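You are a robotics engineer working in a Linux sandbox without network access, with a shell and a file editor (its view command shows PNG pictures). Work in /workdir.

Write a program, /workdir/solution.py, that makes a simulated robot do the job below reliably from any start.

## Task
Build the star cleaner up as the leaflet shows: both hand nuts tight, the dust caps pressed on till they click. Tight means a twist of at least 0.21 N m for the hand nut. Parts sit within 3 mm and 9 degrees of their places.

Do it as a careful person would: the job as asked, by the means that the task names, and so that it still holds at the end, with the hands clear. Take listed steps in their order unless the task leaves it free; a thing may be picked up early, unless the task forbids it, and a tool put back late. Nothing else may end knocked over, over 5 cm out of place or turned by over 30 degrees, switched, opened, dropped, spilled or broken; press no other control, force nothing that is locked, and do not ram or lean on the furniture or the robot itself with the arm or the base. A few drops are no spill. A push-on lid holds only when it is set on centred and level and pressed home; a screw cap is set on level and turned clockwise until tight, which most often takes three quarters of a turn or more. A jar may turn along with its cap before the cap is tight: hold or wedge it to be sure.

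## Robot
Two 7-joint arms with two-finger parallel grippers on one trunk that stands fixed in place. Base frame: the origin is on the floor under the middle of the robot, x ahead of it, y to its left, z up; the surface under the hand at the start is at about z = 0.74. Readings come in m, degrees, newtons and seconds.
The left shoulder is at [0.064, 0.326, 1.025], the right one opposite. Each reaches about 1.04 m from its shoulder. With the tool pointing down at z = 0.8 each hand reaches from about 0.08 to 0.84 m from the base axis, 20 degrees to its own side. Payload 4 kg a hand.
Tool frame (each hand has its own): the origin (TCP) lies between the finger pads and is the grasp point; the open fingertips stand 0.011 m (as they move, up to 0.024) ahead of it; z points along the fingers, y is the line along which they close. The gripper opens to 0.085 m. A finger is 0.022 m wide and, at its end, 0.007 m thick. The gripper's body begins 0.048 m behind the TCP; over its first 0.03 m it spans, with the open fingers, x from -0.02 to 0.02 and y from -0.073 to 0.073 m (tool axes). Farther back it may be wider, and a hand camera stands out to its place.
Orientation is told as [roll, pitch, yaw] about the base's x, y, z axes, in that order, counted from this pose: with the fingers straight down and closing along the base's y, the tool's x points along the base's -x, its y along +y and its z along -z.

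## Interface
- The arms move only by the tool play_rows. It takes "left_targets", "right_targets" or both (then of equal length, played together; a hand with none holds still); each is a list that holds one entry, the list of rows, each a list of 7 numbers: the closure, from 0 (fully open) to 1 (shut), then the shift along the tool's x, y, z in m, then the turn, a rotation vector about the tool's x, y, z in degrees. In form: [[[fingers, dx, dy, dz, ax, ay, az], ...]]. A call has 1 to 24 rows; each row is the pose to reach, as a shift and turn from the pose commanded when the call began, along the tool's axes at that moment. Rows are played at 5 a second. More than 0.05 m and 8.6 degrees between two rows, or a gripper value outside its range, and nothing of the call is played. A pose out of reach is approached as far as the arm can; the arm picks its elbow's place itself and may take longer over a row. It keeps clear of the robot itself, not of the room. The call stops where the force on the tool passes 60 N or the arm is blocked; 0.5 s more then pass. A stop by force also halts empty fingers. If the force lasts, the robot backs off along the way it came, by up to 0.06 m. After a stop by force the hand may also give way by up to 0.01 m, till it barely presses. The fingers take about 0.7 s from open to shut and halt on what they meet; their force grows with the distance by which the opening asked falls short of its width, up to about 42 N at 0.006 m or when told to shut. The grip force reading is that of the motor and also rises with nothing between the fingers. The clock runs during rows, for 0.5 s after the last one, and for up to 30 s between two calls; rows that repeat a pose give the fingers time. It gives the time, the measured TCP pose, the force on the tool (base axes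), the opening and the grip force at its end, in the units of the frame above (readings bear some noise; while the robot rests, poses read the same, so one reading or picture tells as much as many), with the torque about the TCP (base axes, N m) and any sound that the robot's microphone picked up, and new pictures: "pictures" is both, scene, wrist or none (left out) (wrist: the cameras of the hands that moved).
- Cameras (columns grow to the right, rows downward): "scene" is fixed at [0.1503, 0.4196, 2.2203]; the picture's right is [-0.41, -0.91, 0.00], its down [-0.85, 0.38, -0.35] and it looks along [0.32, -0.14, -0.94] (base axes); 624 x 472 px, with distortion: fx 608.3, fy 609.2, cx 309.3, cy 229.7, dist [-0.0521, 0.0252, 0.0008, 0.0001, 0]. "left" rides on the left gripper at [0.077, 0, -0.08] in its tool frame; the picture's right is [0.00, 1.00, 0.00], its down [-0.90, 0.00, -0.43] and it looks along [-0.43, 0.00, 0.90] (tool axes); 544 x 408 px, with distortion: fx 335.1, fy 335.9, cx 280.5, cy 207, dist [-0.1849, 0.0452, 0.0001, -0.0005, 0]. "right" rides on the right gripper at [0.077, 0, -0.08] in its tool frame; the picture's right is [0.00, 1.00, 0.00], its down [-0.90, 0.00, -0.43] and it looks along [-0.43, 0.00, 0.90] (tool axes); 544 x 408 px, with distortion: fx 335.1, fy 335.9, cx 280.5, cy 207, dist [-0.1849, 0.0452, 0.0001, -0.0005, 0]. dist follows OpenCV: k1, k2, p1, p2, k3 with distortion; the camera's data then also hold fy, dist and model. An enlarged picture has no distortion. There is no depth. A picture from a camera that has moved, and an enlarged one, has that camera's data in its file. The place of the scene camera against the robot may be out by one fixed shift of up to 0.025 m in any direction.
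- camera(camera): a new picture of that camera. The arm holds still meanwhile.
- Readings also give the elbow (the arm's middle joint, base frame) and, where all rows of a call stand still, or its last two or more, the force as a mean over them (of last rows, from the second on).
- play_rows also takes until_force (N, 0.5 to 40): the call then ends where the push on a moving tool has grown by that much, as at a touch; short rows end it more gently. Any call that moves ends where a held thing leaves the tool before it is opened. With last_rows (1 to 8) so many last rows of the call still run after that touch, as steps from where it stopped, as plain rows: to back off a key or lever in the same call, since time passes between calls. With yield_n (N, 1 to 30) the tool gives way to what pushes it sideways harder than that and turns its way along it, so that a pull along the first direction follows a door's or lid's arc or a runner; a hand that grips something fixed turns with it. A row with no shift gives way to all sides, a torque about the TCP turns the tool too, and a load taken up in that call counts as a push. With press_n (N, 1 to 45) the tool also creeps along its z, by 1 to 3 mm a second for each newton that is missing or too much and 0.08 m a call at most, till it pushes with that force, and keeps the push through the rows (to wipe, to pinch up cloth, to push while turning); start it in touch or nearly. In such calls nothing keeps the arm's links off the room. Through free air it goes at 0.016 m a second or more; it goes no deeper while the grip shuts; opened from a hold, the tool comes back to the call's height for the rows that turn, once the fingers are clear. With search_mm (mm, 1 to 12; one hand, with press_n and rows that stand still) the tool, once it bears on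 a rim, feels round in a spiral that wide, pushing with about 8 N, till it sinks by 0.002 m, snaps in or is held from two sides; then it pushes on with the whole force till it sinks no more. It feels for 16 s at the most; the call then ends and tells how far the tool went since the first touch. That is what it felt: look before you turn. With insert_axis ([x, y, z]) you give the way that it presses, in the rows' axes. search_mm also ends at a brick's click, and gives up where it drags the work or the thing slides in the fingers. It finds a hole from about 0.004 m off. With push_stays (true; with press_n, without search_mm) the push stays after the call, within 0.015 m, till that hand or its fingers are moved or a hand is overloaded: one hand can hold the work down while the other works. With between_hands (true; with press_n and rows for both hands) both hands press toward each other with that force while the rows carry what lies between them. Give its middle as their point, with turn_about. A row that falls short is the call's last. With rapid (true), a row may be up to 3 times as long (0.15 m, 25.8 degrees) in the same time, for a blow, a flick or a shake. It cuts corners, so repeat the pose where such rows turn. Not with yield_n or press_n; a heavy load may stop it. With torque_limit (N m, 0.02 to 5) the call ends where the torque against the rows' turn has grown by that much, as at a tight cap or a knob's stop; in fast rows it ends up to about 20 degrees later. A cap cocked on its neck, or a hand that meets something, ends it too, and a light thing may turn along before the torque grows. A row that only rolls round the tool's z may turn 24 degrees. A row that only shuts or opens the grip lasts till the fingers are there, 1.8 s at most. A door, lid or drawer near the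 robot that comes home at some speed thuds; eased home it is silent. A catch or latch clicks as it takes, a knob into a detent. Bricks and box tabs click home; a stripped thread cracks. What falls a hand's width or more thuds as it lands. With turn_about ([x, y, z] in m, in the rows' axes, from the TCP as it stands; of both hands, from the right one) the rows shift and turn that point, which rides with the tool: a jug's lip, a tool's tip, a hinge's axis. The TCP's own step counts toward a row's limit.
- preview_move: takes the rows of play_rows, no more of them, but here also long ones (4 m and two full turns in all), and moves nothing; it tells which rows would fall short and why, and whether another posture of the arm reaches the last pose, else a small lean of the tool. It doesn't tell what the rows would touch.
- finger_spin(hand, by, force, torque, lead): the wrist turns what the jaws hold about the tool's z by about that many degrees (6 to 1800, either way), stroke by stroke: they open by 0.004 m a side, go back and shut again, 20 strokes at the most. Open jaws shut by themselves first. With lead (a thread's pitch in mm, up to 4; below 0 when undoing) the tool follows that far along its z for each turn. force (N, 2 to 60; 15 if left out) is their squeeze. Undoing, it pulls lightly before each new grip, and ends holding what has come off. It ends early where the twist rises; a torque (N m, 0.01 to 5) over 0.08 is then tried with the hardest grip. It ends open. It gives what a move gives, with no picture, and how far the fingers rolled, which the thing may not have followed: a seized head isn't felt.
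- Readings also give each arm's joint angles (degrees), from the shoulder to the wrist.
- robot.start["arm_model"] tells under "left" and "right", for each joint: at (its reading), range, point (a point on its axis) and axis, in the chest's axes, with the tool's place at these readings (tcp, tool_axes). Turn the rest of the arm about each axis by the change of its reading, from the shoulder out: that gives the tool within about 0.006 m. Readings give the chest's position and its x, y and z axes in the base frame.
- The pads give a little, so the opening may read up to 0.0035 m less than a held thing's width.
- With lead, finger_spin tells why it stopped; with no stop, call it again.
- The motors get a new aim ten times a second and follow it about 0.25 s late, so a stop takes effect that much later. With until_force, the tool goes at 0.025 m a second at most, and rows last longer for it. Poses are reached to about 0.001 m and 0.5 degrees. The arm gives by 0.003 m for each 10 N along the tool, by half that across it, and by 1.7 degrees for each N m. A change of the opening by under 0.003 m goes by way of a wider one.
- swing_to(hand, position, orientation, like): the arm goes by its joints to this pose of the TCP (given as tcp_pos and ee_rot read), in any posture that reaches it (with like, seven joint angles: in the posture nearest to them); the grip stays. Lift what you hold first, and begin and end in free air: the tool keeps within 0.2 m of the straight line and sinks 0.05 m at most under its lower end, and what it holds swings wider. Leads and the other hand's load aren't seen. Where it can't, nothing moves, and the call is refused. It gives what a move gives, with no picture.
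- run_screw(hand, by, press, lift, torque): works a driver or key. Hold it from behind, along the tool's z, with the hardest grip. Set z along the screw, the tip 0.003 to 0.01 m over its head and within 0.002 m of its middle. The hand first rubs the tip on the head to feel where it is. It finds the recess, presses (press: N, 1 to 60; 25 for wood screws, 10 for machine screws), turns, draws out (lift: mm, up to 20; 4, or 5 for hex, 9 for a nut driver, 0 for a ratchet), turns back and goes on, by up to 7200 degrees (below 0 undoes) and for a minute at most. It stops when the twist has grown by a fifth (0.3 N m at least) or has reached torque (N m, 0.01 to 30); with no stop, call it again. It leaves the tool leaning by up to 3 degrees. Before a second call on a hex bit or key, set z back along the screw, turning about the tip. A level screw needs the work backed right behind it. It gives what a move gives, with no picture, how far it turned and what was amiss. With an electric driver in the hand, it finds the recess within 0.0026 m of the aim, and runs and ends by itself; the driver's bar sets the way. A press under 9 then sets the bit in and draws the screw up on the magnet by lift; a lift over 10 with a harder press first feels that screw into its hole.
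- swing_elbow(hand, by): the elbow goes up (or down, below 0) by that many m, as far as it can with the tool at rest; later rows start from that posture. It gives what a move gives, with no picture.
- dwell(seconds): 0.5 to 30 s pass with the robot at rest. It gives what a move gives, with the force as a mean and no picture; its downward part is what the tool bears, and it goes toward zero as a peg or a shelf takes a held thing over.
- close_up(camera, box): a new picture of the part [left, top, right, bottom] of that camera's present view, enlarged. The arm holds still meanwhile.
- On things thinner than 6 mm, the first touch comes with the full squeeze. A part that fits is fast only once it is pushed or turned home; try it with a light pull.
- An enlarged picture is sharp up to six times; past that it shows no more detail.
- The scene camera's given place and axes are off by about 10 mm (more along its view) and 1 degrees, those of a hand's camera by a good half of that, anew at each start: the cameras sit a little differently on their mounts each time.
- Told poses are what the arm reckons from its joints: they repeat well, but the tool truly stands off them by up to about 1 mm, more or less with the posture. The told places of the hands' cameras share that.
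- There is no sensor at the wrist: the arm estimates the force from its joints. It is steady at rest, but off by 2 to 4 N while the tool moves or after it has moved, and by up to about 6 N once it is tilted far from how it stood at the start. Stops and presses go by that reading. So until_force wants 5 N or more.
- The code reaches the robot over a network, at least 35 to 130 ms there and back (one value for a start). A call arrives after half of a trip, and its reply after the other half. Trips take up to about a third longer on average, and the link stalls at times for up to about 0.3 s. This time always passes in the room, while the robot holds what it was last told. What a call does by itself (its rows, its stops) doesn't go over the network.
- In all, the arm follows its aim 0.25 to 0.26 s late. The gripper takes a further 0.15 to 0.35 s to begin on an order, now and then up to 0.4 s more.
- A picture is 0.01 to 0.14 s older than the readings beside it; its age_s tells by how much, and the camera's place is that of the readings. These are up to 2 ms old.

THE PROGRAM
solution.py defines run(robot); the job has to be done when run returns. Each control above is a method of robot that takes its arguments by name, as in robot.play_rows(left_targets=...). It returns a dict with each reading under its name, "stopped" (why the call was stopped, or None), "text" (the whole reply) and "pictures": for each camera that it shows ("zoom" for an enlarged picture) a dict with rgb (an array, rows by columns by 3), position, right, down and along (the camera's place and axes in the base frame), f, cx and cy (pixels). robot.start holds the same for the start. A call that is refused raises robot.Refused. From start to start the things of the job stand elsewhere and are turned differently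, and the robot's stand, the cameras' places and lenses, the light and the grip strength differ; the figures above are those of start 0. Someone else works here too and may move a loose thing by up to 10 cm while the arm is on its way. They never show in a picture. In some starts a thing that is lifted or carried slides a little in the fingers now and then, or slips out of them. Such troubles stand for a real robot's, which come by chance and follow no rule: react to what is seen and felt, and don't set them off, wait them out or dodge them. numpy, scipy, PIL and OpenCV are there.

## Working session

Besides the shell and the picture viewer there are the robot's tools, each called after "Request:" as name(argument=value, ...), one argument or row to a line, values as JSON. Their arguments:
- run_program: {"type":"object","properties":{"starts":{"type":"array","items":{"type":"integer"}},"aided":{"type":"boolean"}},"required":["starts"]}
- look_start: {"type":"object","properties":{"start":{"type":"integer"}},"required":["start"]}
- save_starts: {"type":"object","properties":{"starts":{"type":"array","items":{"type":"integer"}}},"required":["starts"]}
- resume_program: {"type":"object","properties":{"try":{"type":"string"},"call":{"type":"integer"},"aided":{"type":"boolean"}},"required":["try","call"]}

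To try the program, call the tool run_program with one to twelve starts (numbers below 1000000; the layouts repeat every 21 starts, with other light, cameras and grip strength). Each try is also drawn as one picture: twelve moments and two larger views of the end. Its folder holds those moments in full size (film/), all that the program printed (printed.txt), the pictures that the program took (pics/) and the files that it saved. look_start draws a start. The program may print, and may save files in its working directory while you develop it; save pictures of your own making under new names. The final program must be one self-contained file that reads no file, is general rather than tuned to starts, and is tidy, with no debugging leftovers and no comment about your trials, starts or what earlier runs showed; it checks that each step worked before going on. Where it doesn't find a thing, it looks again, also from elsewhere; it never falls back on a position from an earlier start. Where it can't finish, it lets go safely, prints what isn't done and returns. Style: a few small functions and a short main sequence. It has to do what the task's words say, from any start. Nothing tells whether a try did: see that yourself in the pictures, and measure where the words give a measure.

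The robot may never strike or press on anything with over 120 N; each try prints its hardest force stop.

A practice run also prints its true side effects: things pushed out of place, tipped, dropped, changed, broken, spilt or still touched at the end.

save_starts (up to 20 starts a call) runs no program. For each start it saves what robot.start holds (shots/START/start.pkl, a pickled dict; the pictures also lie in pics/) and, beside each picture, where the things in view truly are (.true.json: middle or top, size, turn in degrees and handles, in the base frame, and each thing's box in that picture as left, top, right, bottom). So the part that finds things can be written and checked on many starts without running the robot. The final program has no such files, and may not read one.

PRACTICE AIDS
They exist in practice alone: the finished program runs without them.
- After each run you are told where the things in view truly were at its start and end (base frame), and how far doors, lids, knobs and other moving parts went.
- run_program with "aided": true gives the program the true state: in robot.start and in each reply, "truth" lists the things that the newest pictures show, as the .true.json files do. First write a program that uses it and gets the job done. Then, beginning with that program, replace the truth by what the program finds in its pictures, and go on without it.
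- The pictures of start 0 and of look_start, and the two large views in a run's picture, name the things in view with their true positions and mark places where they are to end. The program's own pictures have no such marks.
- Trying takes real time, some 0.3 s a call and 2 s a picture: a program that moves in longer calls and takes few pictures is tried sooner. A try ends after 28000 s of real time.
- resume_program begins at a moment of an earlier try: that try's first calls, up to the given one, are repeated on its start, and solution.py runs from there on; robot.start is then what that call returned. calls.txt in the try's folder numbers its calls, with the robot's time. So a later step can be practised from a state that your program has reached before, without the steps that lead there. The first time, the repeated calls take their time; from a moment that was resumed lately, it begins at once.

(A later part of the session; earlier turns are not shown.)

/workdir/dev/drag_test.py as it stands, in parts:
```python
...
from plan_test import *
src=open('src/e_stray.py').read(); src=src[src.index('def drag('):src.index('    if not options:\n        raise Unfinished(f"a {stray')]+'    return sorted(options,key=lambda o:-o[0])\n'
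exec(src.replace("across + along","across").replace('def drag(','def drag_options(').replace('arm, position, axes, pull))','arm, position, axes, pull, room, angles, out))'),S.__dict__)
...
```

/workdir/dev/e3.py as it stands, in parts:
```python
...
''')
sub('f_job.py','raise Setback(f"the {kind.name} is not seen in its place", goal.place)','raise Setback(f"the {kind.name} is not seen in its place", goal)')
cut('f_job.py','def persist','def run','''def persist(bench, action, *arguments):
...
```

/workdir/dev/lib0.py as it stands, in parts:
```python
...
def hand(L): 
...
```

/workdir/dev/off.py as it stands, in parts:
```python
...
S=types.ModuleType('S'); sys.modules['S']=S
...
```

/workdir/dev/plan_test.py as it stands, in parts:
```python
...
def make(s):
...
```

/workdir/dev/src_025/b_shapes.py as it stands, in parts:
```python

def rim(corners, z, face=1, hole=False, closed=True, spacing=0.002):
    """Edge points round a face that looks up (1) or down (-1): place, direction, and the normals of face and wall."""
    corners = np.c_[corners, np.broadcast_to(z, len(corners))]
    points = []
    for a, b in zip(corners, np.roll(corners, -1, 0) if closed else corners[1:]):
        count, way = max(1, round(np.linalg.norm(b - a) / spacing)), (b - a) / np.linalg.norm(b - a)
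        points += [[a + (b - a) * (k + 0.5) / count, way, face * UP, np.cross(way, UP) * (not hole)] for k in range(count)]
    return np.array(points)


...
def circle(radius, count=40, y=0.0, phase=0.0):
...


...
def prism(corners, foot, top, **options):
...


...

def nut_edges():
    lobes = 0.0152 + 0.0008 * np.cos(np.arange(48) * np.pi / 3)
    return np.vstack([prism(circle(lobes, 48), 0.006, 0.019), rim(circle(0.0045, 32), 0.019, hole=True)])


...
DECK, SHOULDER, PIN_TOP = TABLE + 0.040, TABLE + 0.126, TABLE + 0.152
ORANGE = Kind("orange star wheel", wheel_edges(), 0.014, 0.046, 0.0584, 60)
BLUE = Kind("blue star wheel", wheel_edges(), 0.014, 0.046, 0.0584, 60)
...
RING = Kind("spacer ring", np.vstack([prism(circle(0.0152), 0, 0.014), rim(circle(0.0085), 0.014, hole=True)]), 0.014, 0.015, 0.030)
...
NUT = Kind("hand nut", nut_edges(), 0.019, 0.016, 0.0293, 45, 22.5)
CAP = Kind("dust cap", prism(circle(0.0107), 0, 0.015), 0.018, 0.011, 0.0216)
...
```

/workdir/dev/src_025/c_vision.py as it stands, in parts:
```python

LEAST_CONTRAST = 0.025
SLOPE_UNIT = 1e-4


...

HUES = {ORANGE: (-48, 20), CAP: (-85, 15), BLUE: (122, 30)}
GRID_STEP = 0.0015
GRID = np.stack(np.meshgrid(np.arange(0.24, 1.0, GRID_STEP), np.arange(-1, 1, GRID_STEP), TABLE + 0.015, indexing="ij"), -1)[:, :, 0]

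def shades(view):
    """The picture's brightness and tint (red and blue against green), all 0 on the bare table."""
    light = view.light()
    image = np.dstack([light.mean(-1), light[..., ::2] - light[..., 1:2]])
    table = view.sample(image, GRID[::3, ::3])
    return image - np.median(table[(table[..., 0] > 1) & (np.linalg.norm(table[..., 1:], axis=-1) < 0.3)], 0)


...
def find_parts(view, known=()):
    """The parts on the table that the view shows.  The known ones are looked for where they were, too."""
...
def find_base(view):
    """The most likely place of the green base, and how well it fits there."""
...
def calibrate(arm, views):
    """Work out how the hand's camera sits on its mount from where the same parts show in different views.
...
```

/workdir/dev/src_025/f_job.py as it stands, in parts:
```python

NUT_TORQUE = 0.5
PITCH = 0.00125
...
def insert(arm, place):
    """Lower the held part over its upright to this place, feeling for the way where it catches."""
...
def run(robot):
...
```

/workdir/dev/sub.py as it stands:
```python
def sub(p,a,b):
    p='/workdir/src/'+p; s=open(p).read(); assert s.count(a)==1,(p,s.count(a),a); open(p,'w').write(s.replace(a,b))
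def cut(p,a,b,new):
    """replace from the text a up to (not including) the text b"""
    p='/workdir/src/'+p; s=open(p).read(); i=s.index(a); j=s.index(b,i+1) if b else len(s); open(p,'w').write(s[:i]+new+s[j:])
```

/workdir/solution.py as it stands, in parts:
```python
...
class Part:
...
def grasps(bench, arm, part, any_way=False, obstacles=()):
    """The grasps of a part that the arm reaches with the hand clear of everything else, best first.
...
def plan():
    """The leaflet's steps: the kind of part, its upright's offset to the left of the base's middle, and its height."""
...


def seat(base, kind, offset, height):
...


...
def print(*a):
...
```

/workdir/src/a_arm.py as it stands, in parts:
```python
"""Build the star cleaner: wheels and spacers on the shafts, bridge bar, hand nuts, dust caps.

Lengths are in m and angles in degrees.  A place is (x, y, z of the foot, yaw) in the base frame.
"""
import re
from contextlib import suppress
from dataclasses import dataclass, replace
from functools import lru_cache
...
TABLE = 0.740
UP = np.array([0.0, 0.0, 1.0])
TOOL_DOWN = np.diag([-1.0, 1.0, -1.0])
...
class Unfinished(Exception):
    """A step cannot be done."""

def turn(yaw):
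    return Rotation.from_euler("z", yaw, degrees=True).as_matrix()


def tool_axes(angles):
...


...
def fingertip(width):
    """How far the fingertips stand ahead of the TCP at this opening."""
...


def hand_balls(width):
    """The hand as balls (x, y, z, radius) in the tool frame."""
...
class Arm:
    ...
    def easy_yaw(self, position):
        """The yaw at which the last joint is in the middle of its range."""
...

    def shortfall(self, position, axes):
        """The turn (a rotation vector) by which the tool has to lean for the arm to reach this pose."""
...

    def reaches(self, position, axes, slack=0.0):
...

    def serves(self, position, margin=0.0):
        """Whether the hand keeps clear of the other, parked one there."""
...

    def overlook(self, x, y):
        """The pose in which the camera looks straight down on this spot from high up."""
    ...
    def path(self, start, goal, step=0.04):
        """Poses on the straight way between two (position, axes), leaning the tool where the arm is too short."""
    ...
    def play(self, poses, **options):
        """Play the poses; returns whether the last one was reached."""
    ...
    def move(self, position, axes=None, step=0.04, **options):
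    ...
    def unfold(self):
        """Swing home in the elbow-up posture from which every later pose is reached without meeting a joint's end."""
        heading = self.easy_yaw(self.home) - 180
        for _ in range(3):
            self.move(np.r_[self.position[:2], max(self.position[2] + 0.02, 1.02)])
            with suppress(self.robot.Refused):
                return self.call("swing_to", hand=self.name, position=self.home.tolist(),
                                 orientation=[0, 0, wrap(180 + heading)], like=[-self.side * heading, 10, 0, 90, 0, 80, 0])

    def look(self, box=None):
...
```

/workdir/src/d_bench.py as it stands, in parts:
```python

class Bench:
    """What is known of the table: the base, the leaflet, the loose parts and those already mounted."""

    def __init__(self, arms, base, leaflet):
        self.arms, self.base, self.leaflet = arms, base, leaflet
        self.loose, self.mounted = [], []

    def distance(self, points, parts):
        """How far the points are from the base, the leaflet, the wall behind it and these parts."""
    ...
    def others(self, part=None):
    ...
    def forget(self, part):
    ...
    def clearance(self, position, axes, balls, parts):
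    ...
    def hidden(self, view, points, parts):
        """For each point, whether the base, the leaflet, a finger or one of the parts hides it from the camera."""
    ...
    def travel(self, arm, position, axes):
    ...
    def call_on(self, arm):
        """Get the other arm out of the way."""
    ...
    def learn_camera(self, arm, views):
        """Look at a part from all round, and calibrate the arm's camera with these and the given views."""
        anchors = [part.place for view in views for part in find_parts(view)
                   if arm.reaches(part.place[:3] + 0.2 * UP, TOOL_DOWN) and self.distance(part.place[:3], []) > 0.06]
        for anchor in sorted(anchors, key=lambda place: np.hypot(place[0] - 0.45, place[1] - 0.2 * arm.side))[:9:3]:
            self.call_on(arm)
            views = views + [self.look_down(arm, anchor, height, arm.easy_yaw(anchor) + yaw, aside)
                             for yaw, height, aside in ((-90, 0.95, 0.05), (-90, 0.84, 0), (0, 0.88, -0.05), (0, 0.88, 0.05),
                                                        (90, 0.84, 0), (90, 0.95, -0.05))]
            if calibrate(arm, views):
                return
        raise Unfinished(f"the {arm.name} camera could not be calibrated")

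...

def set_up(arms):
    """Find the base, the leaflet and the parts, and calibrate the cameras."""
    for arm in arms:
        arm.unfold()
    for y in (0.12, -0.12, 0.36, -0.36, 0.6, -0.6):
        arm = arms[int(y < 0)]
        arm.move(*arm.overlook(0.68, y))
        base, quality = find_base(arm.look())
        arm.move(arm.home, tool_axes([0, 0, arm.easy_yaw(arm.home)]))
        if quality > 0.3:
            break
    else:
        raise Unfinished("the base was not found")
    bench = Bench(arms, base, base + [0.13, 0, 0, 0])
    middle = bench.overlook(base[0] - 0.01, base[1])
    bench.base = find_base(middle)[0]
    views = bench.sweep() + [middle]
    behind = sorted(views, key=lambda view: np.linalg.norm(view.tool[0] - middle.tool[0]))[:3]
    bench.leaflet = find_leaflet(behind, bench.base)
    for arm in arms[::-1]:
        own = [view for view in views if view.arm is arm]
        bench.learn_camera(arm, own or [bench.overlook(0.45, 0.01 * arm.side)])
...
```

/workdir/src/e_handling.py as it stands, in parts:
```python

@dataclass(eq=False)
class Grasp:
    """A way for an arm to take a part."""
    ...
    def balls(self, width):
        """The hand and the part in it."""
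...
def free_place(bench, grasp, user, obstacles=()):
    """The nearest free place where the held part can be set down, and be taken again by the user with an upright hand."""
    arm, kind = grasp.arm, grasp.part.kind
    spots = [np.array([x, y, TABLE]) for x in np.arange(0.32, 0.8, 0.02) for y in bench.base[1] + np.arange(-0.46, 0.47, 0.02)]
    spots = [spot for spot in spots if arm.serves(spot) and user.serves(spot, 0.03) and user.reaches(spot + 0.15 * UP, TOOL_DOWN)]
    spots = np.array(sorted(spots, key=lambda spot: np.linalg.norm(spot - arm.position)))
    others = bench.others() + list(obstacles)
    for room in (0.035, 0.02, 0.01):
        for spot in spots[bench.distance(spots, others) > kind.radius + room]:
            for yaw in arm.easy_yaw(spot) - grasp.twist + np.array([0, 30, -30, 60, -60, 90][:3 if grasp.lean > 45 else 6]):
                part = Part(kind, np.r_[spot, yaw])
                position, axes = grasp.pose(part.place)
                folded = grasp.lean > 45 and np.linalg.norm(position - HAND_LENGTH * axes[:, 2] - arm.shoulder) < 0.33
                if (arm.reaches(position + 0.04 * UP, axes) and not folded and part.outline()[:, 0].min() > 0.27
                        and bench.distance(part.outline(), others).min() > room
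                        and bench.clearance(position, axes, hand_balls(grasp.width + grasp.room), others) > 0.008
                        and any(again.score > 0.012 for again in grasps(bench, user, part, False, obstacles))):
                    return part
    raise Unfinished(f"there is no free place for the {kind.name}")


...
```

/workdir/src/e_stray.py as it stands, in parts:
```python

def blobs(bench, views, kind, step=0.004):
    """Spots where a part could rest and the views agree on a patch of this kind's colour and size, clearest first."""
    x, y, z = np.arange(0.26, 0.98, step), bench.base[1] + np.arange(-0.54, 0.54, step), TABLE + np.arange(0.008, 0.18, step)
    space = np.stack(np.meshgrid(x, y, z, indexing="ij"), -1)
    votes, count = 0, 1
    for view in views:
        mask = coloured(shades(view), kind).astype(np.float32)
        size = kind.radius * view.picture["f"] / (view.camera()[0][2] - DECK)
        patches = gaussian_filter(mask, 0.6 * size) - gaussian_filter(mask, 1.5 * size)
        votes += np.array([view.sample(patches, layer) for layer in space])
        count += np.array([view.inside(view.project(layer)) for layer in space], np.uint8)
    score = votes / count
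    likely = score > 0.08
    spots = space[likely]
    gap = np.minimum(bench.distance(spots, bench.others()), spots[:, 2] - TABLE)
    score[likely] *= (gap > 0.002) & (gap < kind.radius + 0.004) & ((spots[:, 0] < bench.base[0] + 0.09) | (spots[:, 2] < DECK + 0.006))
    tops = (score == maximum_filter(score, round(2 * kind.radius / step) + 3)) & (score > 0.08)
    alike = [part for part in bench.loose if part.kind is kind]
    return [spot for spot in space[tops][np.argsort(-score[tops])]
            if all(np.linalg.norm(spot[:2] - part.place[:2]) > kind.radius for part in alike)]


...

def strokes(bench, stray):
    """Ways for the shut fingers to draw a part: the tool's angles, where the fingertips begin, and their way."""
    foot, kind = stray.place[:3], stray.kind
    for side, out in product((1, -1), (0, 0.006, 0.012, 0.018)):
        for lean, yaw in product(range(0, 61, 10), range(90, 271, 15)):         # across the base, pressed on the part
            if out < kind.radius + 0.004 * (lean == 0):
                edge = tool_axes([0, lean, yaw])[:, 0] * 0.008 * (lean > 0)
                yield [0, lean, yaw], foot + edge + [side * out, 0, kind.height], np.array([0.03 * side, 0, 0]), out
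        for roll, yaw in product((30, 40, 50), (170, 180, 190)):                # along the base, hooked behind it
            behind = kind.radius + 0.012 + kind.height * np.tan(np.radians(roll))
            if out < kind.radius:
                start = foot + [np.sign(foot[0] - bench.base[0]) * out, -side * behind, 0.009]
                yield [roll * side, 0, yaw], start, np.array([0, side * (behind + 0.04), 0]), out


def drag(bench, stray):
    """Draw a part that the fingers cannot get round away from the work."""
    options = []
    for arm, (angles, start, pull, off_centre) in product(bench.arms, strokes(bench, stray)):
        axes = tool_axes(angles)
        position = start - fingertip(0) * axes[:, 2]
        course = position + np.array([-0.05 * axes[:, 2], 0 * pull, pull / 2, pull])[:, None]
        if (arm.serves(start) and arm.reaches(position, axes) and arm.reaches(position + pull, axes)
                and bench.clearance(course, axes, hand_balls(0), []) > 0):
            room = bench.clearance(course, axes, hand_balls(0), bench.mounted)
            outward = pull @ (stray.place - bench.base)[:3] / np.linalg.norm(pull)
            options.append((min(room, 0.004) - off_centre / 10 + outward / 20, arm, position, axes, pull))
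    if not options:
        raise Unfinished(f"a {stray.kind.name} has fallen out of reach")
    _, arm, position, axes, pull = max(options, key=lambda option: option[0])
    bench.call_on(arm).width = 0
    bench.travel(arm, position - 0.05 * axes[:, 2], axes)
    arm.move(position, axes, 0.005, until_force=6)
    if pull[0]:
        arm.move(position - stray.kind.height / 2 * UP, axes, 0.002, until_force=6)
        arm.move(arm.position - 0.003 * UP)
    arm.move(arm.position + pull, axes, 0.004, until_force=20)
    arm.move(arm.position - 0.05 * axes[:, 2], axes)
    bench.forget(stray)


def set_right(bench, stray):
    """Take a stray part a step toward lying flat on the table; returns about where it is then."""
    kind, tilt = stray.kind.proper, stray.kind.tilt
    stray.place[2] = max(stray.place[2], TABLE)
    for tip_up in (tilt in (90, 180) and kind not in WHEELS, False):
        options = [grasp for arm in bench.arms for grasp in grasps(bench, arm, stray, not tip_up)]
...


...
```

```bash
cd /workdir; for s in 111 113 115; do echo == $s; grep "DROP\|PART\|ERR\|dragplay False\|dragplay True {'\|60 N\|stopped" runs/030_start$s/log.txt | cut -c1-210 | head -44; done
```

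```text
== 111
 203.6 DROP hand nut [ 0.0738 -0.0205  0.0292]
 209.3 PART [ 0.7425 -0.3958  0.74    3.75  ] [0, 170]
 227.7 DROP dust cap [ 0.0729 -0.04    0.0296]
 233.4 PART [ 0.7466 -0.1596  0.74    0.    ] [0, 0]
 243.8    dragplay True {'until_force': 6} [ 0.7502 -0.1377  0.7715] [ -40.    0. -170.] [-1.7, -2.3, 4.4]
 248.6    dragplay True {'until_force': 20} [ 0.7491 -0.215   0.7682] [ -40.    0. -170.] [-1.3, 2.4, 1.4]
 253.3 PART [ 0.7538 -0.1098  0.74    0.    ] [0, 0]
 262.6    dragplay True {'until_force': 6} [ 0.7636 -0.1109  0.7843] [ -0.  10. 165.] [0.5, 1.3, 2.4]
 264.1   play right False {'until_force': 6} ["stopped in row 4 (right hand): the force on the tool changed by as much as was asked; the commanded pose now lies on the row's line, as far along as the tool got"]
 264.1    dragplay False {'until_force': 6} [ 0.7636 -0.111   0.7843] [  0.  10. 165.] [0.0, -0.1, 1.2]
 267.5    dragplay True {'until_force': 20} [ 0.7928 -0.1105  0.7841] [ -0.  10. 165.] [-1.1, 2.6, 3.6]
 272.0 PART [ 0.7826 -0.1124  0.74    0.    ] [0, 0]
 281.0    dragplay True {'until_force': 6} [ 0.7872 -0.1124  0.7853] [ -0.  20. 150.] [-0.3, 0.4, 2.4]
 282.6   play right False {'until_force': 6} ["stopped in row 5 (right hand): the force on the tool changed by as much as was asked; the commanded pose now lies on the row's line, as far along as the tool got"]
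 282.6    dragplay False {'until_force': 6} [ 0.7879 -0.1116  0.785 ] [ -0.  20. 150.] [-0.4, 2.3, 2.6]
 285.9    dragplay True {'until_force': 20} [ 0.8175 -0.1117  0.7849] [  0.  20. 150.] [-1.0, 1.3, 5.6]
 290.4 PART [ 0.8139 -0.1125  0.74    0.    ] [4, 28]
== 113
 198.8 DROP hand nut [ 0.0739 -0.02    0.0347]
 204.5 PART [  0.7433  -0.0381   0.74   -19.375 ] [0, 0]
 215.1    dragplay True {'until_force': 6} [ 0.7551 -0.0521  0.7826] [ -0.  50. -90.] [0.0, -3.5, 3.3]
 216.7   play right False {'until_force': 6} ["stopped in row 5 (right hand): the force on the tool changed by as much as was asked; the commanded pose now lies on the row's line, as far along as the tool got"]
 216.7    dragplay False {'until_force': 6} [ 0.7561 -0.0519  0.7829] [  0.  50. -90.] [0.2, -2.6, 2.0]
 219.9    dragplay True {'until_force': 20} [ 0.7846 -0.0519  0.7794] [  0.  50. -90.] [-0.5, -2.3, 0.2]
 225.1 PART [ 0.7506 -0.0359  0.74   19.375 ] [0, 0]
 235.1    dragplay True {'until_force': 6} [ 0.7573 -0.0495  0.7825] [ -0.  50. -90.] [0.4, -2.9, 1.6]
 236.7   play right False {'until_force': 6} ["stopped in row 5 (right hand): the force on the tool changed by as much as was asked; the commanded pose now lies on the row's line, as far along as the tool got"]
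 236.7    dragplay False {'until_force': 6} [ 0.7577 -0.0496  0.7824] [  0.  50. -90.] [0.0, -2.5, 0.8]
 240.1    dragplay True {'until_force': 20} [ 0.7852 -0.0496  0.7786] [ -0.  50. -90.] [0.4, -2.4, 0.4]
 245.1 PART [ 0.7449 -0.0357  0.74   15.625 ] [0, 0]
 255.1    dragplay True {'until_force': 6} [ 0.7576 -0.049   0.7809] [  0.  50. -90.] [-0.5, -2.4, 0.8]
 256.9   play right False {'until_force': 6} ["stopped in row 6 (right hand): the force on the tool changed by as much as was asked; the commanded pose now lies on the row's line, as far along as the tool got"]
 256.9    dragplay False {'until_force': 6} [ 0.7583 -0.0497  0.775 ] [  0.  50. -90.] [0.6, -2.3, 1.8]
 260.2    dragplay True {'until_force': 20} [ 0.7878 -0.0498  0.7716] [  0.  50. -90.] [-0.2, -1.5, -0.1]
 265.2 PART [ 0.7378 -0.0361  0.74    0.625 ] [0, 0]
 274.9    dragplay True {'until_force': 6} [ 0.7497 -0.0489  0.7816] [ -0.  50. -90.] [0.1, -0.9, 1.0]
 276.5   play right False {'until_force': 6} ["stopped in row 5 (right hand): the force on the tool changed by as much as was asked; the commanded pose now lies on the row's line, as far along as the tool got"]
 276.5    dragplay False {'until_force': 6} [ 0.7508 -0.0494  0.7809] [  0.  50. -90.] [-0.3, -1.4, 0.9]
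 279.8    dragplay True {'until_force': 20} [ 0.7798 -0.0491  0.7804] [ -0.  50. -90.] [-0.4, -2.0, 4.0]
 284.7 PART [ 0.7516 -0.0414  0.74   17.5   ] [0, 0]
 294.4    dragplay True {'until_force': 6} [ 0.7576 -0.0553  0.7826] [ -0.  50. -90.] [-0.8, -2.4, 2.3]
 296.0   play right False {'until_force': 6} ["stopped in row 5 (right hand): the force on the tool changed by as much as was asked; the commanded pose now lies on the row's line, as far along as the tool got"]
 296.0    dragplay False {'until_force': 6} [ 0.7583 -0.055   0.7825] [ -0.  50. -90.] [-0.1, -2.2, 0.2]
 299.3    dragplay True {'until_force': 20} [ 0.7876 -0.0554  0.7825] [  0.  50. -90.] [-1.5, -2.9, 4.5]
 320.3 DROP dust cap [ 0.0741 -0.0399  0.0298]
 325.9 PART [ 0.7472 -0.0587  0.74    0.    ] [0, 0]
 335.9    dragplay True {'until_force': 6} [ 0.7472 -0.0333  0.7645] [ -50.   -0. -180.] [-0.5, -1.7, -0.1]
 341.8    dragplay True {'until_force': 20} [ 0.7476 -0.1174  0.7658] [ -50.    0. -180.] [0.0, -0.2, 4.5]
 346.3 PART [ 0.7467 -0.1415  0.74    0.    ] [0, 5]
== 115
 207.6 DROP hand nut [ 0.0745 -0.0199  0.0299]
 213.4 PART [ 0.7481 -0.0915  0.74   18.75  ] [0, 0]
 223.5    dragplay True {'until_force': 6} [ 0.7633 -0.0905  0.7851] [   0.   10. -165.] [1.6, 0.9, 0.0]
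 225.4   play right False {'until_force': 6} ["stopped in row 5 (right hand): the force on the tool changed by as much as was asked; the commanded pose now lies on the row's line, as far along as the tool got"]
 225.4    dragplay False {'until_force': 6} [ 0.764  -0.0897  0.7845] [   0.   10. -165.] [1.0, 2.4, -0.3]
 228.9    dragplay True {'until_force': 20} [ 0.7921 -0.0896  0.7812] [  -0.   10. -165.] [-0.4, 0.3, 0.0]
 233.2 PART [  0.7519  -0.0931   0.74   -21.25  ] [0, 0]
 243.2    dragplay True {'until_force': 6} [ 0.7617 -0.0929  0.7847] [  -0.   10. -165.] [0.5, 1.4, 0.5]
 244.9   play right False {'until_force': 6} ["stopped in row 6 (right hand): the force on the tool changed by as much as was asked; the commanded pose now lies on the row's line, as far along as the tool got"]
 244.9    dragplay False {'until_force': 6} [ 0.7626 -0.0924  0.784 ] [  -0.   10. -165.] [0.3, 0.5, -1.8]
 248.4    dragplay True {'until_force': 20} [ 0.7926 -0.0925  0.7804] [  -0.   10. -165.] [-1.4, 1.6, -0.6]
 252.7 PART [ 0.8307 -0.2824  0.74   18.125 ] [0, 58]
 269.8   play right False {} ['stops so far: 1, the hardest at 60 N', 'stopped in row 12 (right hand): the force on the tool passed its limit at 60 N (the readings are from after the stop); the commanded pose i
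 271.0   play right True {} ['stops so far: 1, the hardest at 60 N'] aim [ 0.7481 -0.1093  0.8333] at [ 0.7481 -0.1092  0.8331] [2.0, 1.1, 0.7] 0.0217 [15.3, 77.2, -31.9, 11.1, 31.1, 93.1, -21.2]
 271.0 ERR the right arm did not get through
 273.9   play right True {} ['stops so far: 1, the hardest at 60 N'] aim [ 0.74   -0.2706  0.8026] at [ 0.7399 -0.2707  0.8025] [1.5, 3.1, -0.6] 0.0217 [-4.6, 68.6, -33.8, 41.0, 32.3, 76.5, -12.4]
 276.2   play right True {'until_force': 8} ['stops so far: 1, the hardest at 60 N'] aim [ 0.74   -0.2706  0.7681] at [ 0.7401 -0.2705  0.768 ] [-0.1, 1.9, -0.4] 0.0217 [-4.5, 70.9, -32.9, 42.3, 32.6, 73.0, -12
 277.6   play right True {} ['stops so far: 1, the hardest at 60 N'] aim [ 0.7401 -0.2705  0.768 ] at [ 0.7402 -0.2705  0.7679] [0.1, 1.8, -1.1] 0.0334 [-4.5, 70.9, -32.9, 42.3, 32.6, 73.0, -12.8]
 279.1   play right True {} ['stops so far: 1, the hardest at 60 N'] aim [ 0.7402 -0.2705  0.8179] at [ 0.7402 -0.2703  0.818 ] [0.9, 0.9, 1.1] 0.0334 [-4.1, 67.6, -33.0, 39.8, 31.1, 78.2, -11.7]
 285.4   play right True {} ['stops so far: 1, the hardest at 60 N'] aim [ 0.36 -0.44  1.08] at [ 0.3602 -0.4399  1.0802] [1.0, 0.5, -0.7] 0.0334 [-59.8, 3.5, -41.8, 97.5, 2.5, 80.1, -2.7]
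 286.9   play left True {} ['stops so far: 1, the hardest at 60 N'] aim [0.36 0.44 1.08] at [0.3601 0.44   1.0801] [-0.4, -0.4, -0.7] 0.0851 [-21.6, 1.4, -1.3, 98.7, 0.0, 79.8, 0.3]
```

```bash
cd /workdir; python3 - <<'E'
import sys; sys.path.insert(0,'dev')
from sub import *
cut('e_stray.py','def strokes(','def set_right(','''def strokes(bench, stray):
    """Ways to draw a part with shut fingers: the tool's angles, where the tips begin, their way, and a penalty."""
    foot, kind = stray.place[:3], stray.kind
    for side, out in product((1, -1), np.arange(0, kind.radius, 0.006)[:4]):
        for lean, yaw in product(range(0, 61, 10), range(90, 271, 15)):         # across the base, pressed on the part
            start = foot + [side * out, 0, kind.height] + tool_axes([0, lean, yaw])[:, 0] * 0.008 * (lean > 0)
            yield [0, lean, yaw], start, np.array([0.03 * side, 0, 0]), out / 5 + 0.004
        for roll, yaw in product((30, 40, 50), (170, 180, 190)):                # along the base, hooked behind it
            behind = kind.radius + 0.012 + kind.height * np.tan(np.radians(roll))
            start = foot + [np.sign(foot[0] - bench.base[0]) * out, -side * behind, 0.009]
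            yield [roll * side, 0, yaw], start, np.array([0, side * (behind + 0.04), 0]), out / 10


def drag(bench, stray):
    """Draw a part that the fingers cannot get round away from the work."""
    options = []
    for arm, (angles, start, pull, penalty) in product(bench.arms, strokes(bench, stray)):
        axes = tool_axes(angles)
        position = start - fingertip(0) * axes[:, 2]
        course = position + np.array([-0.05 * axes[:, 2], 0 * pull, pull / 2, pull])[:, None]
        if (arm.serves(start) and arm.reaches(position, axes) and arm.reaches(position + pull, axes)
                and bench.clearance(course, axes, hand_balls(0), []) > 0):
            room = bench.clearance(course, axes, hand_balls(0), bench.mounted)
            outward = pull @ (stray.place - bench.base)[:3] / np.linalg.norm(pull)
            options.append((min(room, 0.004) + outward / 20 - penalty, arm, position, axes, pull))
    if not options:
        raise Unfinished(f"a {stray.kind.name} has fallen out of reach")
    _, arm, position, axes, pull = max(options, key=lambda option: option[0])
    bench.call_on(arm).width = 0
    bench.travel(arm, position - 0.05 * axes[:, 2], axes)
    arm.move(position, axes, 0.005, until_force=6)
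    if pull[0]:
        arm.move(position - stray.kind.height / 2 * UP, axes, 0.002, until_force=6)
        arm.move(arm.position - 0.003 * UP)
    arm.move(arm.position + pull, axes, 0.004, until_force=20)
    arm.move(arm.position - 0.05 * axes[:, 2], axes)
    bench.forget(stray)


''')
E
cat dev/drag_test.py
```

```text
import sys,time; sys.path.insert(0,'dev')
from plan_test import *
src=open('src/e_stray.py').read(); src=src[src.index('def drag('):src.index('    if not options:\n        raise Unfinished(f"a {stray')]+'    return sorted(options,key=lambda o:-o[0])\n'
exec(src.replace("across + along","across").replace('def drag(','def drag_options(').replace('arm, position, axes, pull))','arm, position, axes, pull, room, angles, out))'),S.__dict__)
for s in (8,5,6,10):
    b=make(s); b.loose=[]; b.mounted=[S.seat(b.base,*st) for st in S.plan()[:14]]
    for kind,x,y in [(S.NUT,0.744,y) for y in (0,0.04,-0.1)]+[(S.CAP,0.738,0.02),(S.NUT,0.77,0.02),(S.RING,0.605,0.03)]:
        p=S.Part(kind,np.array([x,b.base[1]+y,0.74,0])); t=time.time()
        g=[g for a in b.arms for g in S.grasps(b,a,p,True)[:1]]; t=time.time()
        o=S.drag_options(b,p)
        print(s,kind.name,x,y,'grasp' if g else '-', o and (o[0][1].name,o[0][4].tolist(),round(o[0][5],4),o[0][6],o[0][7]),round(time.time()-t,1))
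```

```bash
cd /workdir; python3 - <<'E'
import sys; sys.path.insert(0,'dev')
from sub import *
sub('e_stray.py',"np.arange(0, kind.radius, 0.006)[:4]","np.arange(0, kind.radius + 0.004, 0.006)[:4]")
E
cat > dev/drag_test.py <<'E'
import sys,time; sys.path.insert(0,'dev')
from plan_test import *
src=open('src/e_stray.py').read(); src=src[src.index('def drag('):src.index('    if not options:\n        raise Unfinished(f"a {stray')]+'    return sorted(options,key=lambda o:-o[0])\n'
exec(src.replace('def drag(','def drag_options(').replace('arm, position, axes, pull))','arm, position, axes, pull, room, angles, penalty))'),S.__dict__)
for s in (8,5,6,10):
    b=make(s); b.loose=[]; b.mounted=[S.seat(b.base,*st) for st in S.plan()[:14]]
    for kind,x,y in [(S.NUT,0.744,y) for y in (0,0.04,-0.1)]+[(S.CAP,0.738,0.02),(S.NUT,0.77,0.02),(S.RING,0.605,0.03),(S.CAP,0.612,0.0)]:
        p=S.Part(kind,np.array([x,b.base[1]+y,0.74,0])); t=time.time()
        g=[g for a in b.arms for g in S.grasps(b,a,p,True)[:1]]; t=time.time()
        o=S.drag_options(b,p)
        print(s,kind.name,x,y,'grasp' if g else '-', o and (o[0][1].name,o[0][4].round(3).tolist(),round(o[0][5],4),o[0][6],round(o[0][7],4)),round(time.time()-t,1))
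E
head -20 dev/plan_test.py; cat src/*.py > solution.py; python3 dev/drag_test.py 2>&1 | tail -30
```

```text
import sys,time; sys.path.insert(0,'dev')
from off import *
def bench_of(s):
    arms,V=calibrated(s); A=[arms['left'],arms['right']]
    vs=sorted([v for v in V if v.tool[0][2]>1 and v.tool[0][0]>0.6],key=lambda v:abs(v.tool[0][1]-YB[s]))
    base=np.array([0.6745,YB[s],0.74,0]); b=S.Bench(A,base,S.find_leaflet(vs[:2],base))
    for v in V:
        if v.tool[0][2]>1: b.update(v)
    return b
import os
B={}
if os.path.exists('dev/benches.pkl'): B=pickle.load(open('dev/benches.pkl','rb'))
else:
    for s in range(11):
        b=bench_of(s); B[s]=(b.base,b.leaflet,[(p.kind.name,p.place) for p in b.loose])
    pickle.dump(B,open('dev/benches.pkl','wb'))
K={k.name:k for k in (S.ORANGE,S.BLUE,S.RING,S.BAR,S.NUT,S.CAP)}
def make(s):
    r=FakeRobot(); b=S.Bench([S.Arm(r,'left',1),S.Arm(r,'right',-1)],*B[s][:2]); b.loose=[S.Part(K[n],p.copy()) for n,p in B[s][2]]; return b
if __name__=='__main__':
8 hand nut 0.744 0 - ('left', [0.0, 0.079, 0.0], np.float64(-0.0044), [30, 0, 180], np.float64(0.0006)) 0.3
8 hand nut 0.744 0.04 - ('left', [0.0, 0.091, 0.0], np.float64(0.0033), [50, 0, 180], np.float64(0.0006)) 0.3
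8 hand nut 0.744 -0.1 - ('right', [0.0, -0.079, 0.0], np.float64(0.0045), [-30, 0, 190], np.float64(0.0)) 0.3
8 dust cap 0.738 0.02 - ('left', [0.0, 0.073, 0.0], np.float64(-0.0044), [30, 0, 180], np.float64(0.0012)) 0.2
8 hand nut 0.77 0.02 grasp ('left', [0.0, 0.079, 0.0], np.float64(-0.001), [30, 0, 190], np.float64(0.0012)) 0.3
8 spacer ring 0.605 0.03 grasp ('left', [-0.03, 0.0, 0.0], np.float64(0.0065), [0, 30, 120], np.float64(0.004)) 0.8
8 dust cap 0.612 0.0 grasp ('left', [-0.03, 0.0, 0.0], np.float64(0.0045), [0, 60, 180], np.float64(0.004)) 0.5
5 hand nut 0.744 0 - ('left', [0.03, 0.0, 0.0], np.float64(0.0035), [0, 0, 180], np.float64(0.0052)) 0.3
5 hand nut 0.744 0.04 - ('left', [0.03, 0.0, 0.0], np.float64(0.0045), [0, 0, 195], np.float64(0.0052)) 0.3
5 hand nut 0.744 -0.1 - ('right', [0.03, 0.0, 0.0], np.float64(0.0048), [0, 50, 255], np.float64(0.0052)) 0.4
5 dust cap 0.738 0.02 - ('left', [0.03, 0.0, 0.0], np.float64(0.0039), [0, 0, 195], np.float64(0.0064)) 0.2
5 hand nut 0.77 0.02 grasp ('left', [0.03, 0.0, 0.0], np.float64(0.0058), [0, 10, 165], np.float64(0.004)) 0.3
5 spacer ring 0.605 0.03 grasp ('left', [-0.03, 0.0, 0.0], np.float64(0.0065), [0, 30, 120], np.float64(0.004)) 0.4
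5 dust cap 0.612 0.0 grasp ('left', [-0.03, 0.0, 0.0], np.float64(0.0045), [0, 60, 180], np.float64(0.004)) 0.3
6 hand nut 0.744 0 - ('right', [0.03, 0.0, 0.0], np.float64(-0.0017), [0, 10, 165], np.float64(0.0076)) 0.3
6 hand nut 0.744 0.04 - ('left', [0.0, 0.091, 0.0], np.float64(0.0065), [50, 0, 180], np.float64(0.0012)) 0.3
6 hand nut 0.744 -0.1 - ('right', [0.0, -0.079, 0.0], np.float64(0.0045), [-30, 0, 190], np.float64(0.0)) 0.3
6 dust cap 0.738 0.02 - ('left', [0.0, 0.084, 0.0], np.float64(-0.0081), [50, 0, 180], np.float64(0.0012)) 0.2
6 hand nut 0.77 0.02 grasp ('right', [0.03, 0.0, 0.0], np.float64(0.0048), [0, 10, 195], np.float64(0.004)) 0.3
6 spacer ring 0.605 0.03 grasp ('left', [-0.03, 0.0, 0.0], np.float64(0.0065), [0, 30, 120], np.float64(0.004)) 0.8
6 dust cap 0.612 0.0 grasp ('left', [-0.03, 0.0, 0.0], np.float64(0.0045), [0, 60, 180], np.float64(0.004)) 0.5
10 hand nut 0.744 0 - ('right', [0.03, 0.0, 0.0], np.float64(-0.0017), [0, 10, 195], np.float64(0.0076)) 0.3
10 hand nut 0.744 0.04 - ('left', [0.0, 0.091, 0.0], np.float64(0.0028), [50, 0, 180], np.float64(0.0006)) 0.3
10 hand nut 0.744 -0.1 - ('right', [0.0, -0.084, 0.0], np.float64(0.0016), [-40, 0, 170], np.float64(0.0006)) 0.3
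10 dust cap 0.738 0.02 - ('left', [0.0, 0.073, 0.0], np.float64(-0.0085), [30, 0, 180], np.float64(0.0006)) 0.2
10 hand nut 0.77 0.02 grasp ('left', [0.0, 0.079, 0.0], np.float64(-0.0044), [30, 0, 190], np.float64(0.0)) 0.3
10 spacer ring 0.605 0.03 grasp ('left', [-0.03, 0.0, 0.0], np.float64(0.0065), [0, 30, 120], np.float64(0.004)) 0.8
10 dust cap 0.612 0.0 grasp ('left', [-0.03, 0.0, 0.0], np.float64(0.0045), [0, 60, 180], np.float64(0.004)) 0.5
```

```bash
cd /workdir; awk 'length>120 {print FILENAME":"FNR": "$0}' src/*.py; python3 - <<'E'
import ast,re
s=open('/workdir/solution.py').read(); t=ast.parse(s)
names=[n.name for n in ast.walk(t) if isinstance(n,(ast.FunctionDef,ast.ClassDef))]+[a.asname or a.name for n in t.body if isinstance(n,(ast.Import,ast.ImportFrom)) for a in n.names]+[x.id for n in t.body if isinstance(n,ast.Assign) for tt in n.targets for x in ast.walk(tt) if isinstance(x,ast.Name)]
print([n for n in names if len(re.findall(r'\b'+n+r'\b',s))<2])
fs=[(n.end_lineno-n.lineno+1,n.name) for n in ast.walk(t) if isinstance(n,ast.FunctionDef)]
print(len(fs),sorted(fs)[-12:])
E
```

```text
src/a_arm.py:173:         return self.play(self.path((self.position, self.axes), (position, self.axes if axes is None else axes), step), **options)
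src/a_arm.py:195:                                  orientation=[0, 0, wrap(180 + heading)], like=[-self.side * heading, 10, 0, 90, 0, 80, 0])
src/b_shapes.py:9:         points += [[a + (b - a) * (k + 0.5) / count, way, face * UP, np.cross(way, UP) * (not hole)] for k in range(count)]
src/b_shapes.py:74: RING = Kind("spacer ring", np.vstack([prism(circle(0.0152), 0, 0.014), rim(circle(0.0085), 0.014, hole=True)]), 0.014, 0.015, 0.030)
src/c_vision.py:70: GRID = np.stack(np.meshgrid(np.arange(0.24, 1.0, GRID_STEP), np.arange(-1, 1, GRID_STEP), TABLE + 0.015, indexing="ij"), -1)[:, :, 0]
src/c_vision.py:120:     for kind, image, inner, least in ((CAP, masks[CAP], 0, 0.6), (NUT, masks[NUT], 0, 0.62), (RING, brightness, 0.0085, 0.45)):
src/d_bench.py:20:         distances.append(np.max([(z * depth - x * height) / np.hypot(depth, height), np.abs(y) - half_width, z - height], 0))
src/d_bench.py:40:         gaps = np.linalg.norm(((sights - view.tool[0]) @ view.tool[1])[..., None, :] - balls[:, :3], axis=-1) - balls[:, 3]
src/d_bench.py:45:         seen = [part for part in find_parts(view, self.loose) if self.hidden(view, part.outline(), self.mounted).mean() < 0.5]
src/d_bench.py:64:         corners = [poses[0]] + [(np.r_[at[:2], height], tilt) for (at, tilt), height in zip(poses, heights)] + [(position, axes)]
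src/d_bench.py:103:         spots = [(x + shift, self.base[1] + y + shift) for x, order in ((0.38, 1), (0.70, -1)) for y in (0.36, 0.12, -0.12, -0.36)[::order]]
src/d_bench.py:118:                              for yaw, height, aside in ((-90, 0.95, 0.05), (-90, 0.84, 0), (0, 0.88, -0.05), (0, 0.88, 0.05),
src/e_handling.py:31:     ways = [(kind.width, room, 0, 0, (9 if wheel else 42) * any_way) for room in (0.016, 0.009) if not wheel or kind.tilt < 20]
src/e_handling.py:116:     """The nearest free place where the held part can be set down, and be taken again by the user with an upright hand."""
src/e_handling.py:118:     spots = [np.array([x, y, TABLE]) for x in np.arange(0.32, 0.8, 0.02) for y in bench.base[1] + np.arange(-0.46, 0.47, 0.02)]
src/e_handling.py:119:     spots = [spot for spot in spots if arm.serves(spot) and user.serves(spot, 0.03) and user.reaches(spot + 0.15 * UP, TOOL_DOWN)]
src/e_handling.py:124:             for yaw in arm.easy_yaw(spot) - grasp.twist + np.array([0, 30, -30, 60, -60, 90][:3 if grasp.lean > 45 else 6]):
src/e_handling.py:178:             pulls.append((np.linalg.norm(arm.shortfall(moved.place[:3] + 0.1 * UP, TOOL_DOWN)) + 10 * length + abs(slant) / 10, moved))
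src/e_handling.py:198:         blockers = [other for other in bench.loose if any(other is not part and other.distance(part.place[:3]) < 0.08 for part in parts)]
src/e_stray.py:5:     x, y, z = np.arange(0.26, 0.98, step), bench.base[1] + np.arange(-0.54, 0.54, step), TABLE + np.arange(0.008, 0.18, step)
src/e_stray.py:18:     score[likely] *= (gap > 0.002) & (gap < kind.radius + 0.004) & ((spots[:, 0] < bench.base[0] + 0.09) | (spots[:, 2] < DECK + 0.006))
src/e_stray.py:74:             bench.loose = [other for other in bench.loose if np.linalg.norm((other.place - part.place)[:2]) > kind.radius / 2]
['__post_init__']
121 [(19, 'play'), (19, 'take'), (20, 'blobs'), (20, 'guesses'), (20, 'set_right'), (21, 'grasps'), (22, 'edge_contrast'), (24, 'drag'), (24, 'rake'), (25, 'find_stray'), (26, 'calibrate'), (31, 'set_up')]
```

```bash
cd /workdir; cp -r src dev/src_030; python3 - <<'E'
import sys; sys.path.insert(0,'dev')
from sub import *
sub('a_arm.py','''"""Build the star cleaner: wheels and spacers on the shafts, bridge bar, hand nuts, dust caps.

Lengths are in m and angles in degrees.  A place is (x, y, z of the foot, yaw) in the base frame.
"""''','''"""Build the star cleaner: wheels and spacers on the shafts, bridge bar, hand nuts, dust caps.

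The hands' cameras find the parts by laying their edges over the pictures.  Each part is then fetched, lowered over
its upright, fastened if need be and looked at.  The main sequence is run(), at the end.

Lengths are in m and angles in degrees.  A place is (x, y, z of the foot, yaw) in the base frame.
"""''')
sub('a_arm.py','''def turn(yaw):''','''# ---- Arms and cameras ----

def turn(yaw):''')
sub('a_arm.py','''        return self.play(self.path((self.position, self.axes), (position, self.axes if axes is None else axes), step), **options)
''','''        goal = position, self.axes if axes is None else axes
        return self.play(self.path((self.position, self.axes), goal, step), **options)
''')
sub('a_arm.py','''        heading = self.easy_yaw(self.home) - 180
''','''        heading = self.easy_yaw(self.home) - 180
        posture = [-self.side * heading, 10, 0, 90, 0, 80, 0]
''')
sub('a_arm.py','like=[-self.side * heading, 10, 0, 90, 0, 80, 0])','like=posture)')
sub('b_shapes.py','def rim(','# ---- The shapes of the parts ----\n\ndef rim(')
sub('b_shapes.py','''        points += [[a + (b - a) * (k + 0.5) / count, way, face * UP, np.cross(way, UP) * (not hole)] for k in range(count)]
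''','''        wall = np.cross(way, UP) * (not hole)
        points += [[a + (b - a) * (k + 0.5) / count, way, face * UP, wall] for k in range(count)]
''')
sub('b_shapes.py','''def nut_edges():''','''def ring_edges():
    return np.vstack([prism(circle(0.0152), 0, 0.014), rim(circle(0.0085), 0.014, hole=True)])


def nut_edges():''')
sub('b_shapes.py','np.vstack([prism(circle(0.0152), 0, 0.014), rim(circle(0.0085), 0.014, hole=True)]), 0.014, 0.015, 0.030)','ring_edges(), 0.014, 0.015, 0.030)')
sub('c_vision.py','LEAST_CONTRAST = 0.025\nSLOPE_UNIT = 1e-4\n','''# ---- Finding things in pictures ----

LEAST_CONTRAST = 0.025
SLOPE_UNIT = 1e-4
HUES = {ORANGE: (-48, 20), CAP: (-85, 15), BLUE: (122, 30)}         # the angle of the tint, and its spread
GRID_STEP = 0.0015
GRID = np.stack(np.meshgrid(np.arange(0.24, 1.0, GRID_STEP), np.arange(-1, 1, GRID_STEP), TABLE + 0.015,
                            indexing="ij"), -1)[:, :, 0]             # points level with the tops of the loose parts
''')
cut('c_vision.py','HUES = {ORANGE: (-48, 20), CAP: (-85, 15), BLUE: (122, 30)}\nGRID_STEP','def shades(','')
sub('c_vision.py','''    for kind, image, inner, least in ((CAP, masks[CAP], 0, 0.6), (NUT, masks[NUT], 0, 0.62), (RING, brightness, 0.0085, 0.45)):
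''','''    round_parts = (CAP, masks[CAP], 0, 0.6), (NUT, masks[NUT], 0, 0.62), (RING, brightness, 0.0085, 0.45)
    for kind, image, inner, least in round_parts:
''')
sub('d_bench.py','class Bench:','# ---- The table, and getting about over it ----\n\nclass Bench:')
sub('d_bench.py','''        distances.append(np.max([(z * depth - x * height) / np.hypot(depth, height), np.abs(y) - half_width, z - height], 0))
''','''        in_front = (z * depth - x * height) / np.hypot(depth, height)
        distances.append(np.max([in_front, np.abs(y) - half_width, z - height], 0))
''')
sub('d_bench.py','''        gaps = np.linalg.norm(((sights - view.tool[0]) @ view.tool[1])[..., None, :] - balls[:, :3], axis=-1) - balls[:, 3]
''','''        local = (sights - view.tool[0]) @ view.tool[1]
        gaps = np.linalg.norm(local[..., None, :] - balls[:, :3], axis=-1) - balls[:, 3]
''')
sub('d_bench.py','''find_parts(view, self.loose) if self.hidden(''','''find_parts(view, self.loose)
                if self.hidden(''')
sub('d_bench.py','''        corners = [poses[0]] + [(np.r_[at[:2], height], tilt) for (at, tilt), height in zip(poses, heights)] + [(position, axes)]
''','''        raised = [(np.r_[at[:2], height], tilt) for (at, tilt), height in zip(poses, heights)]
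        corners = [poses[0], *raised, (position, axes)]
''')
sub('d_bench.py','''self.base[1] + y + shift) for x, order''','''self.base[1] + y + shift)
                 for x, order''')
sub('d_bench.py','''        for anchor in sorted(anchors''','''        stances = (-90, 0.95, 0.05), (-90, 0.84, 0), (0, 0.88, -0.05), (0, 0.88, 0.05), (90, 0.84, 0), (90, 0.95, -0.05)
        for anchor in sorted(anchors''')
cut('d_bench.py','for yaw, height, aside in ((-90, 0.95','            if calibrate(arm','for yaw, height, aside in stances]\n')
cut('d_bench.py','def set_up(arms):','    bench = Bench(arms, base','''def scout(arms):
    """Look along the table from high up till the base shows; returns about where it is."""
    for y in (0.12, -0.12, 0.36, -0.36, 0.6, -0.6):
        arm = arms[int(y < 0)]
        arm.move(*arm.overlook(0.68, y))
        base, quality = find_base(arm.look())
        arm.move(arm.home, tool_axes([0, 0, arm.easy_yaw(arm.home)]))
        if quality > 0.3:
            return base
    raise Unfinished("the base was not found")


def set_up(arms):
    """Find the base, the leaflet and the parts, and calibrate the cameras."""
    for arm in arms:
        arm.unfold()
    base = scout(arms)
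''')
sub('e_handling.py','@dataclass(eq=False)\nclass Grasp:','# ---- Taking parts and setting them down ----\n\n@dataclass(eq=False)\nclass Grasp:')
sub('e_handling.py','''    ways = [(kind.width, room, 0, 0, (9 if wheel else 42) * any_way) for room in (0.016, 0.009) if not wheel or kind.tilt < 20]
''','''    ways = [(kind.width, room, 0, 0, (9 if wheel else 42) * any_way)
            for room in (0.016, 0.009) if not wheel or kind.tilt < 20]
''')
sub('e_handling.py','"""The nearest free place where the held part can be set down, and be taken again by the user with an upright hand."""',
 '"""The nearest free place for the held part at which the user can take it again with an upright hand."""')
cut('e_handling.py','    spots = [np.array([x, y, TABLE]) for x in','    spots = np.array(sorted','''    spots = np.array(list(product(np.arange(0.32, 0.8, 0.02), bench.base[1] + np.arange(-0.46, 0.47, 0.02), [TABLE])))
    spots = [spot for spot in spots
             if arm.serves(spot) and user.serves(spot, 0.03) and user.reaches(spot + 0.15 * UP, TOOL_DOWN)]
''')
sub('e_handling.py','''    others = bench.others() + list(obstacles)
    for room''','''    others = bench.others() + list(obstacles)
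    turns = np.array([0, 30, -30] if grasp.lean > 45 else [0, 30, -30, 60, -60, 90])
    for room''')
sub('e_handling.py',' + np.array([0, 30, -30, 60, -60, 90][:3 if grasp.lean > 45 else 6]):',' + turns:')
sub('e_handling.py','''            pulls.append((np.linalg.norm(arm.shortfall(moved.place[:3] + 0.1 * UP, TOOL_DOWN)) + 10 * length + abs(slant) / 10, moved))
''','''            lean = np.linalg.norm(arm.shortfall(moved.place[:3] + 0.1 * UP, TOOL_DOWN))
            pulls.append((lean + 10 * length + abs(slant) / 10, moved))
''')
sub('e_handling.py','''[other for other in bench.loose if any(other is not part''','''[other for other in bench.loose
                    if any(other is not part''')
sub('e_stray.py','def blobs(','# ---- Parts that have fallen or been moved ----\n\ndef blobs(')
sub('e_stray.py','''    x, y, z = np.arange(0.26, 0.98, step), bench.base[1] + np.arange(-0.54, 0.54, step), TABLE + np.arange(0.008, 0.18, step)
    space = np.stack(np.meshgrid(x, y, z, indexing="ij"), -1)
''','''    x, y = np.arange(0.26, 0.98, step), bench.base[1] + np.arange(-0.54, 0.54, step)
    space = np.stack(np.meshgrid(x, y, TABLE + np.arange(0.008, 0.18, step), indexing="ij"), -1)
''')
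sub('e_stray.py','''    score[likely] *= (gap > 0.002) & (gap < kind.radius + 0.004) & ((spots[:, 0] < bench.base[0] + 0.09) | (spots[:, 2] < DECK + 0.006))
''','''    on_leaflet = (spots[:, 0] >= bench.base[0] + 0.09) & (spots[:, 2] >= DECK + 0.006)
    score[likely] *= (gap > 0.002) & (gap < kind.radius + 0.004) & ~on_leaflet
''')
sub('e_stray.py','''[other for other in bench.loose if np.linalg.norm((other.place''','''[other for other in bench.loose
                           if np.linalg.norm((other.place''')
sub('f_job.py','NUT_TORQUE = 0.5','# ---- The job ----\n\nNUT_TORQUE = 0.5')
E
cat src/*.py > solution.py; awk 'length>120 {print FILENAME":"FNR": "$0}' src/*.py; wc -l solution.py; python3 -c "
import solution" ; diff -r src dev/src_030 | grep -c '^[<>]'; grep -n -B3 -A3 "^# ----" solution.py | head -80
```

```text
1320 solution.py
110
38-    """A step cannot be done."""
39-
40-
41:# ---- Arms and cameras ----
42-
43-def turn(yaw):
44-    return Rotation.from_euler("z", yaw, degrees=True).as_matrix()
--
244-        return cv2.remap(image, pixels, None, cv2.INTER_LINEAR)
245-
246-
247:# ---- The shapes of the parts ----
248-
249-def rim(corners, z, face=1, hole=False, closed=True, spacing=0.002):
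250-    """Edge points round a face that looks up (1) or down (-1): place, direction, and the normals of face and wall."""
--
352-        yield shape
353-
354-
355:# ---- Finding things in pictures ----
356-
357-LEAST_CONTRAST = 0.025
358-SLOPE_UNIT = 1e-4
--
562-    return np.percentile(np.abs(result.fun), 80) < 1
563-
564-
565:# ---- The table, and getting about over it ----
566-
567-class Bench:
568-    """What is known of the table: the base, the leaflet, the loose parts and those already mounted."""
--
743-    return bench
744-
745-
746:# ---- Taking parts and setting them down ----
747-
748-@dataclass(eq=False)
749-class Grasp:
--
972-    raise Setback(f"no {kind.name} could be brought within reach")
973-
974-
975:# ---- Parts that have fallen or been moved ----
976-
977-def blobs(bench, views, kind, step=0.004):
978-    """Spots where a part could rest and the views agree on a patch of this kind's colour and size, clearest first."""
--
1128-            return
1129-
1130-
1131:# ---- The job ----
1132-
1133-NUT_TORQUE = 0.5
1134-PITCH = 0.00125
```

```bash
cd /workdir; grep -h "finger_spin" runs/025_start8[4-6]/log.txt | cut -c1-330 | head -8; grep -h "finger_spin" runs/0*/log.txt | grep -vc "rolled"; grep -h "finger_spin" runs/0*/log.txt | wc -l
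```

```text
0
163grep: runs/025_start8[4-6]/log.txt: No such file or directory
```

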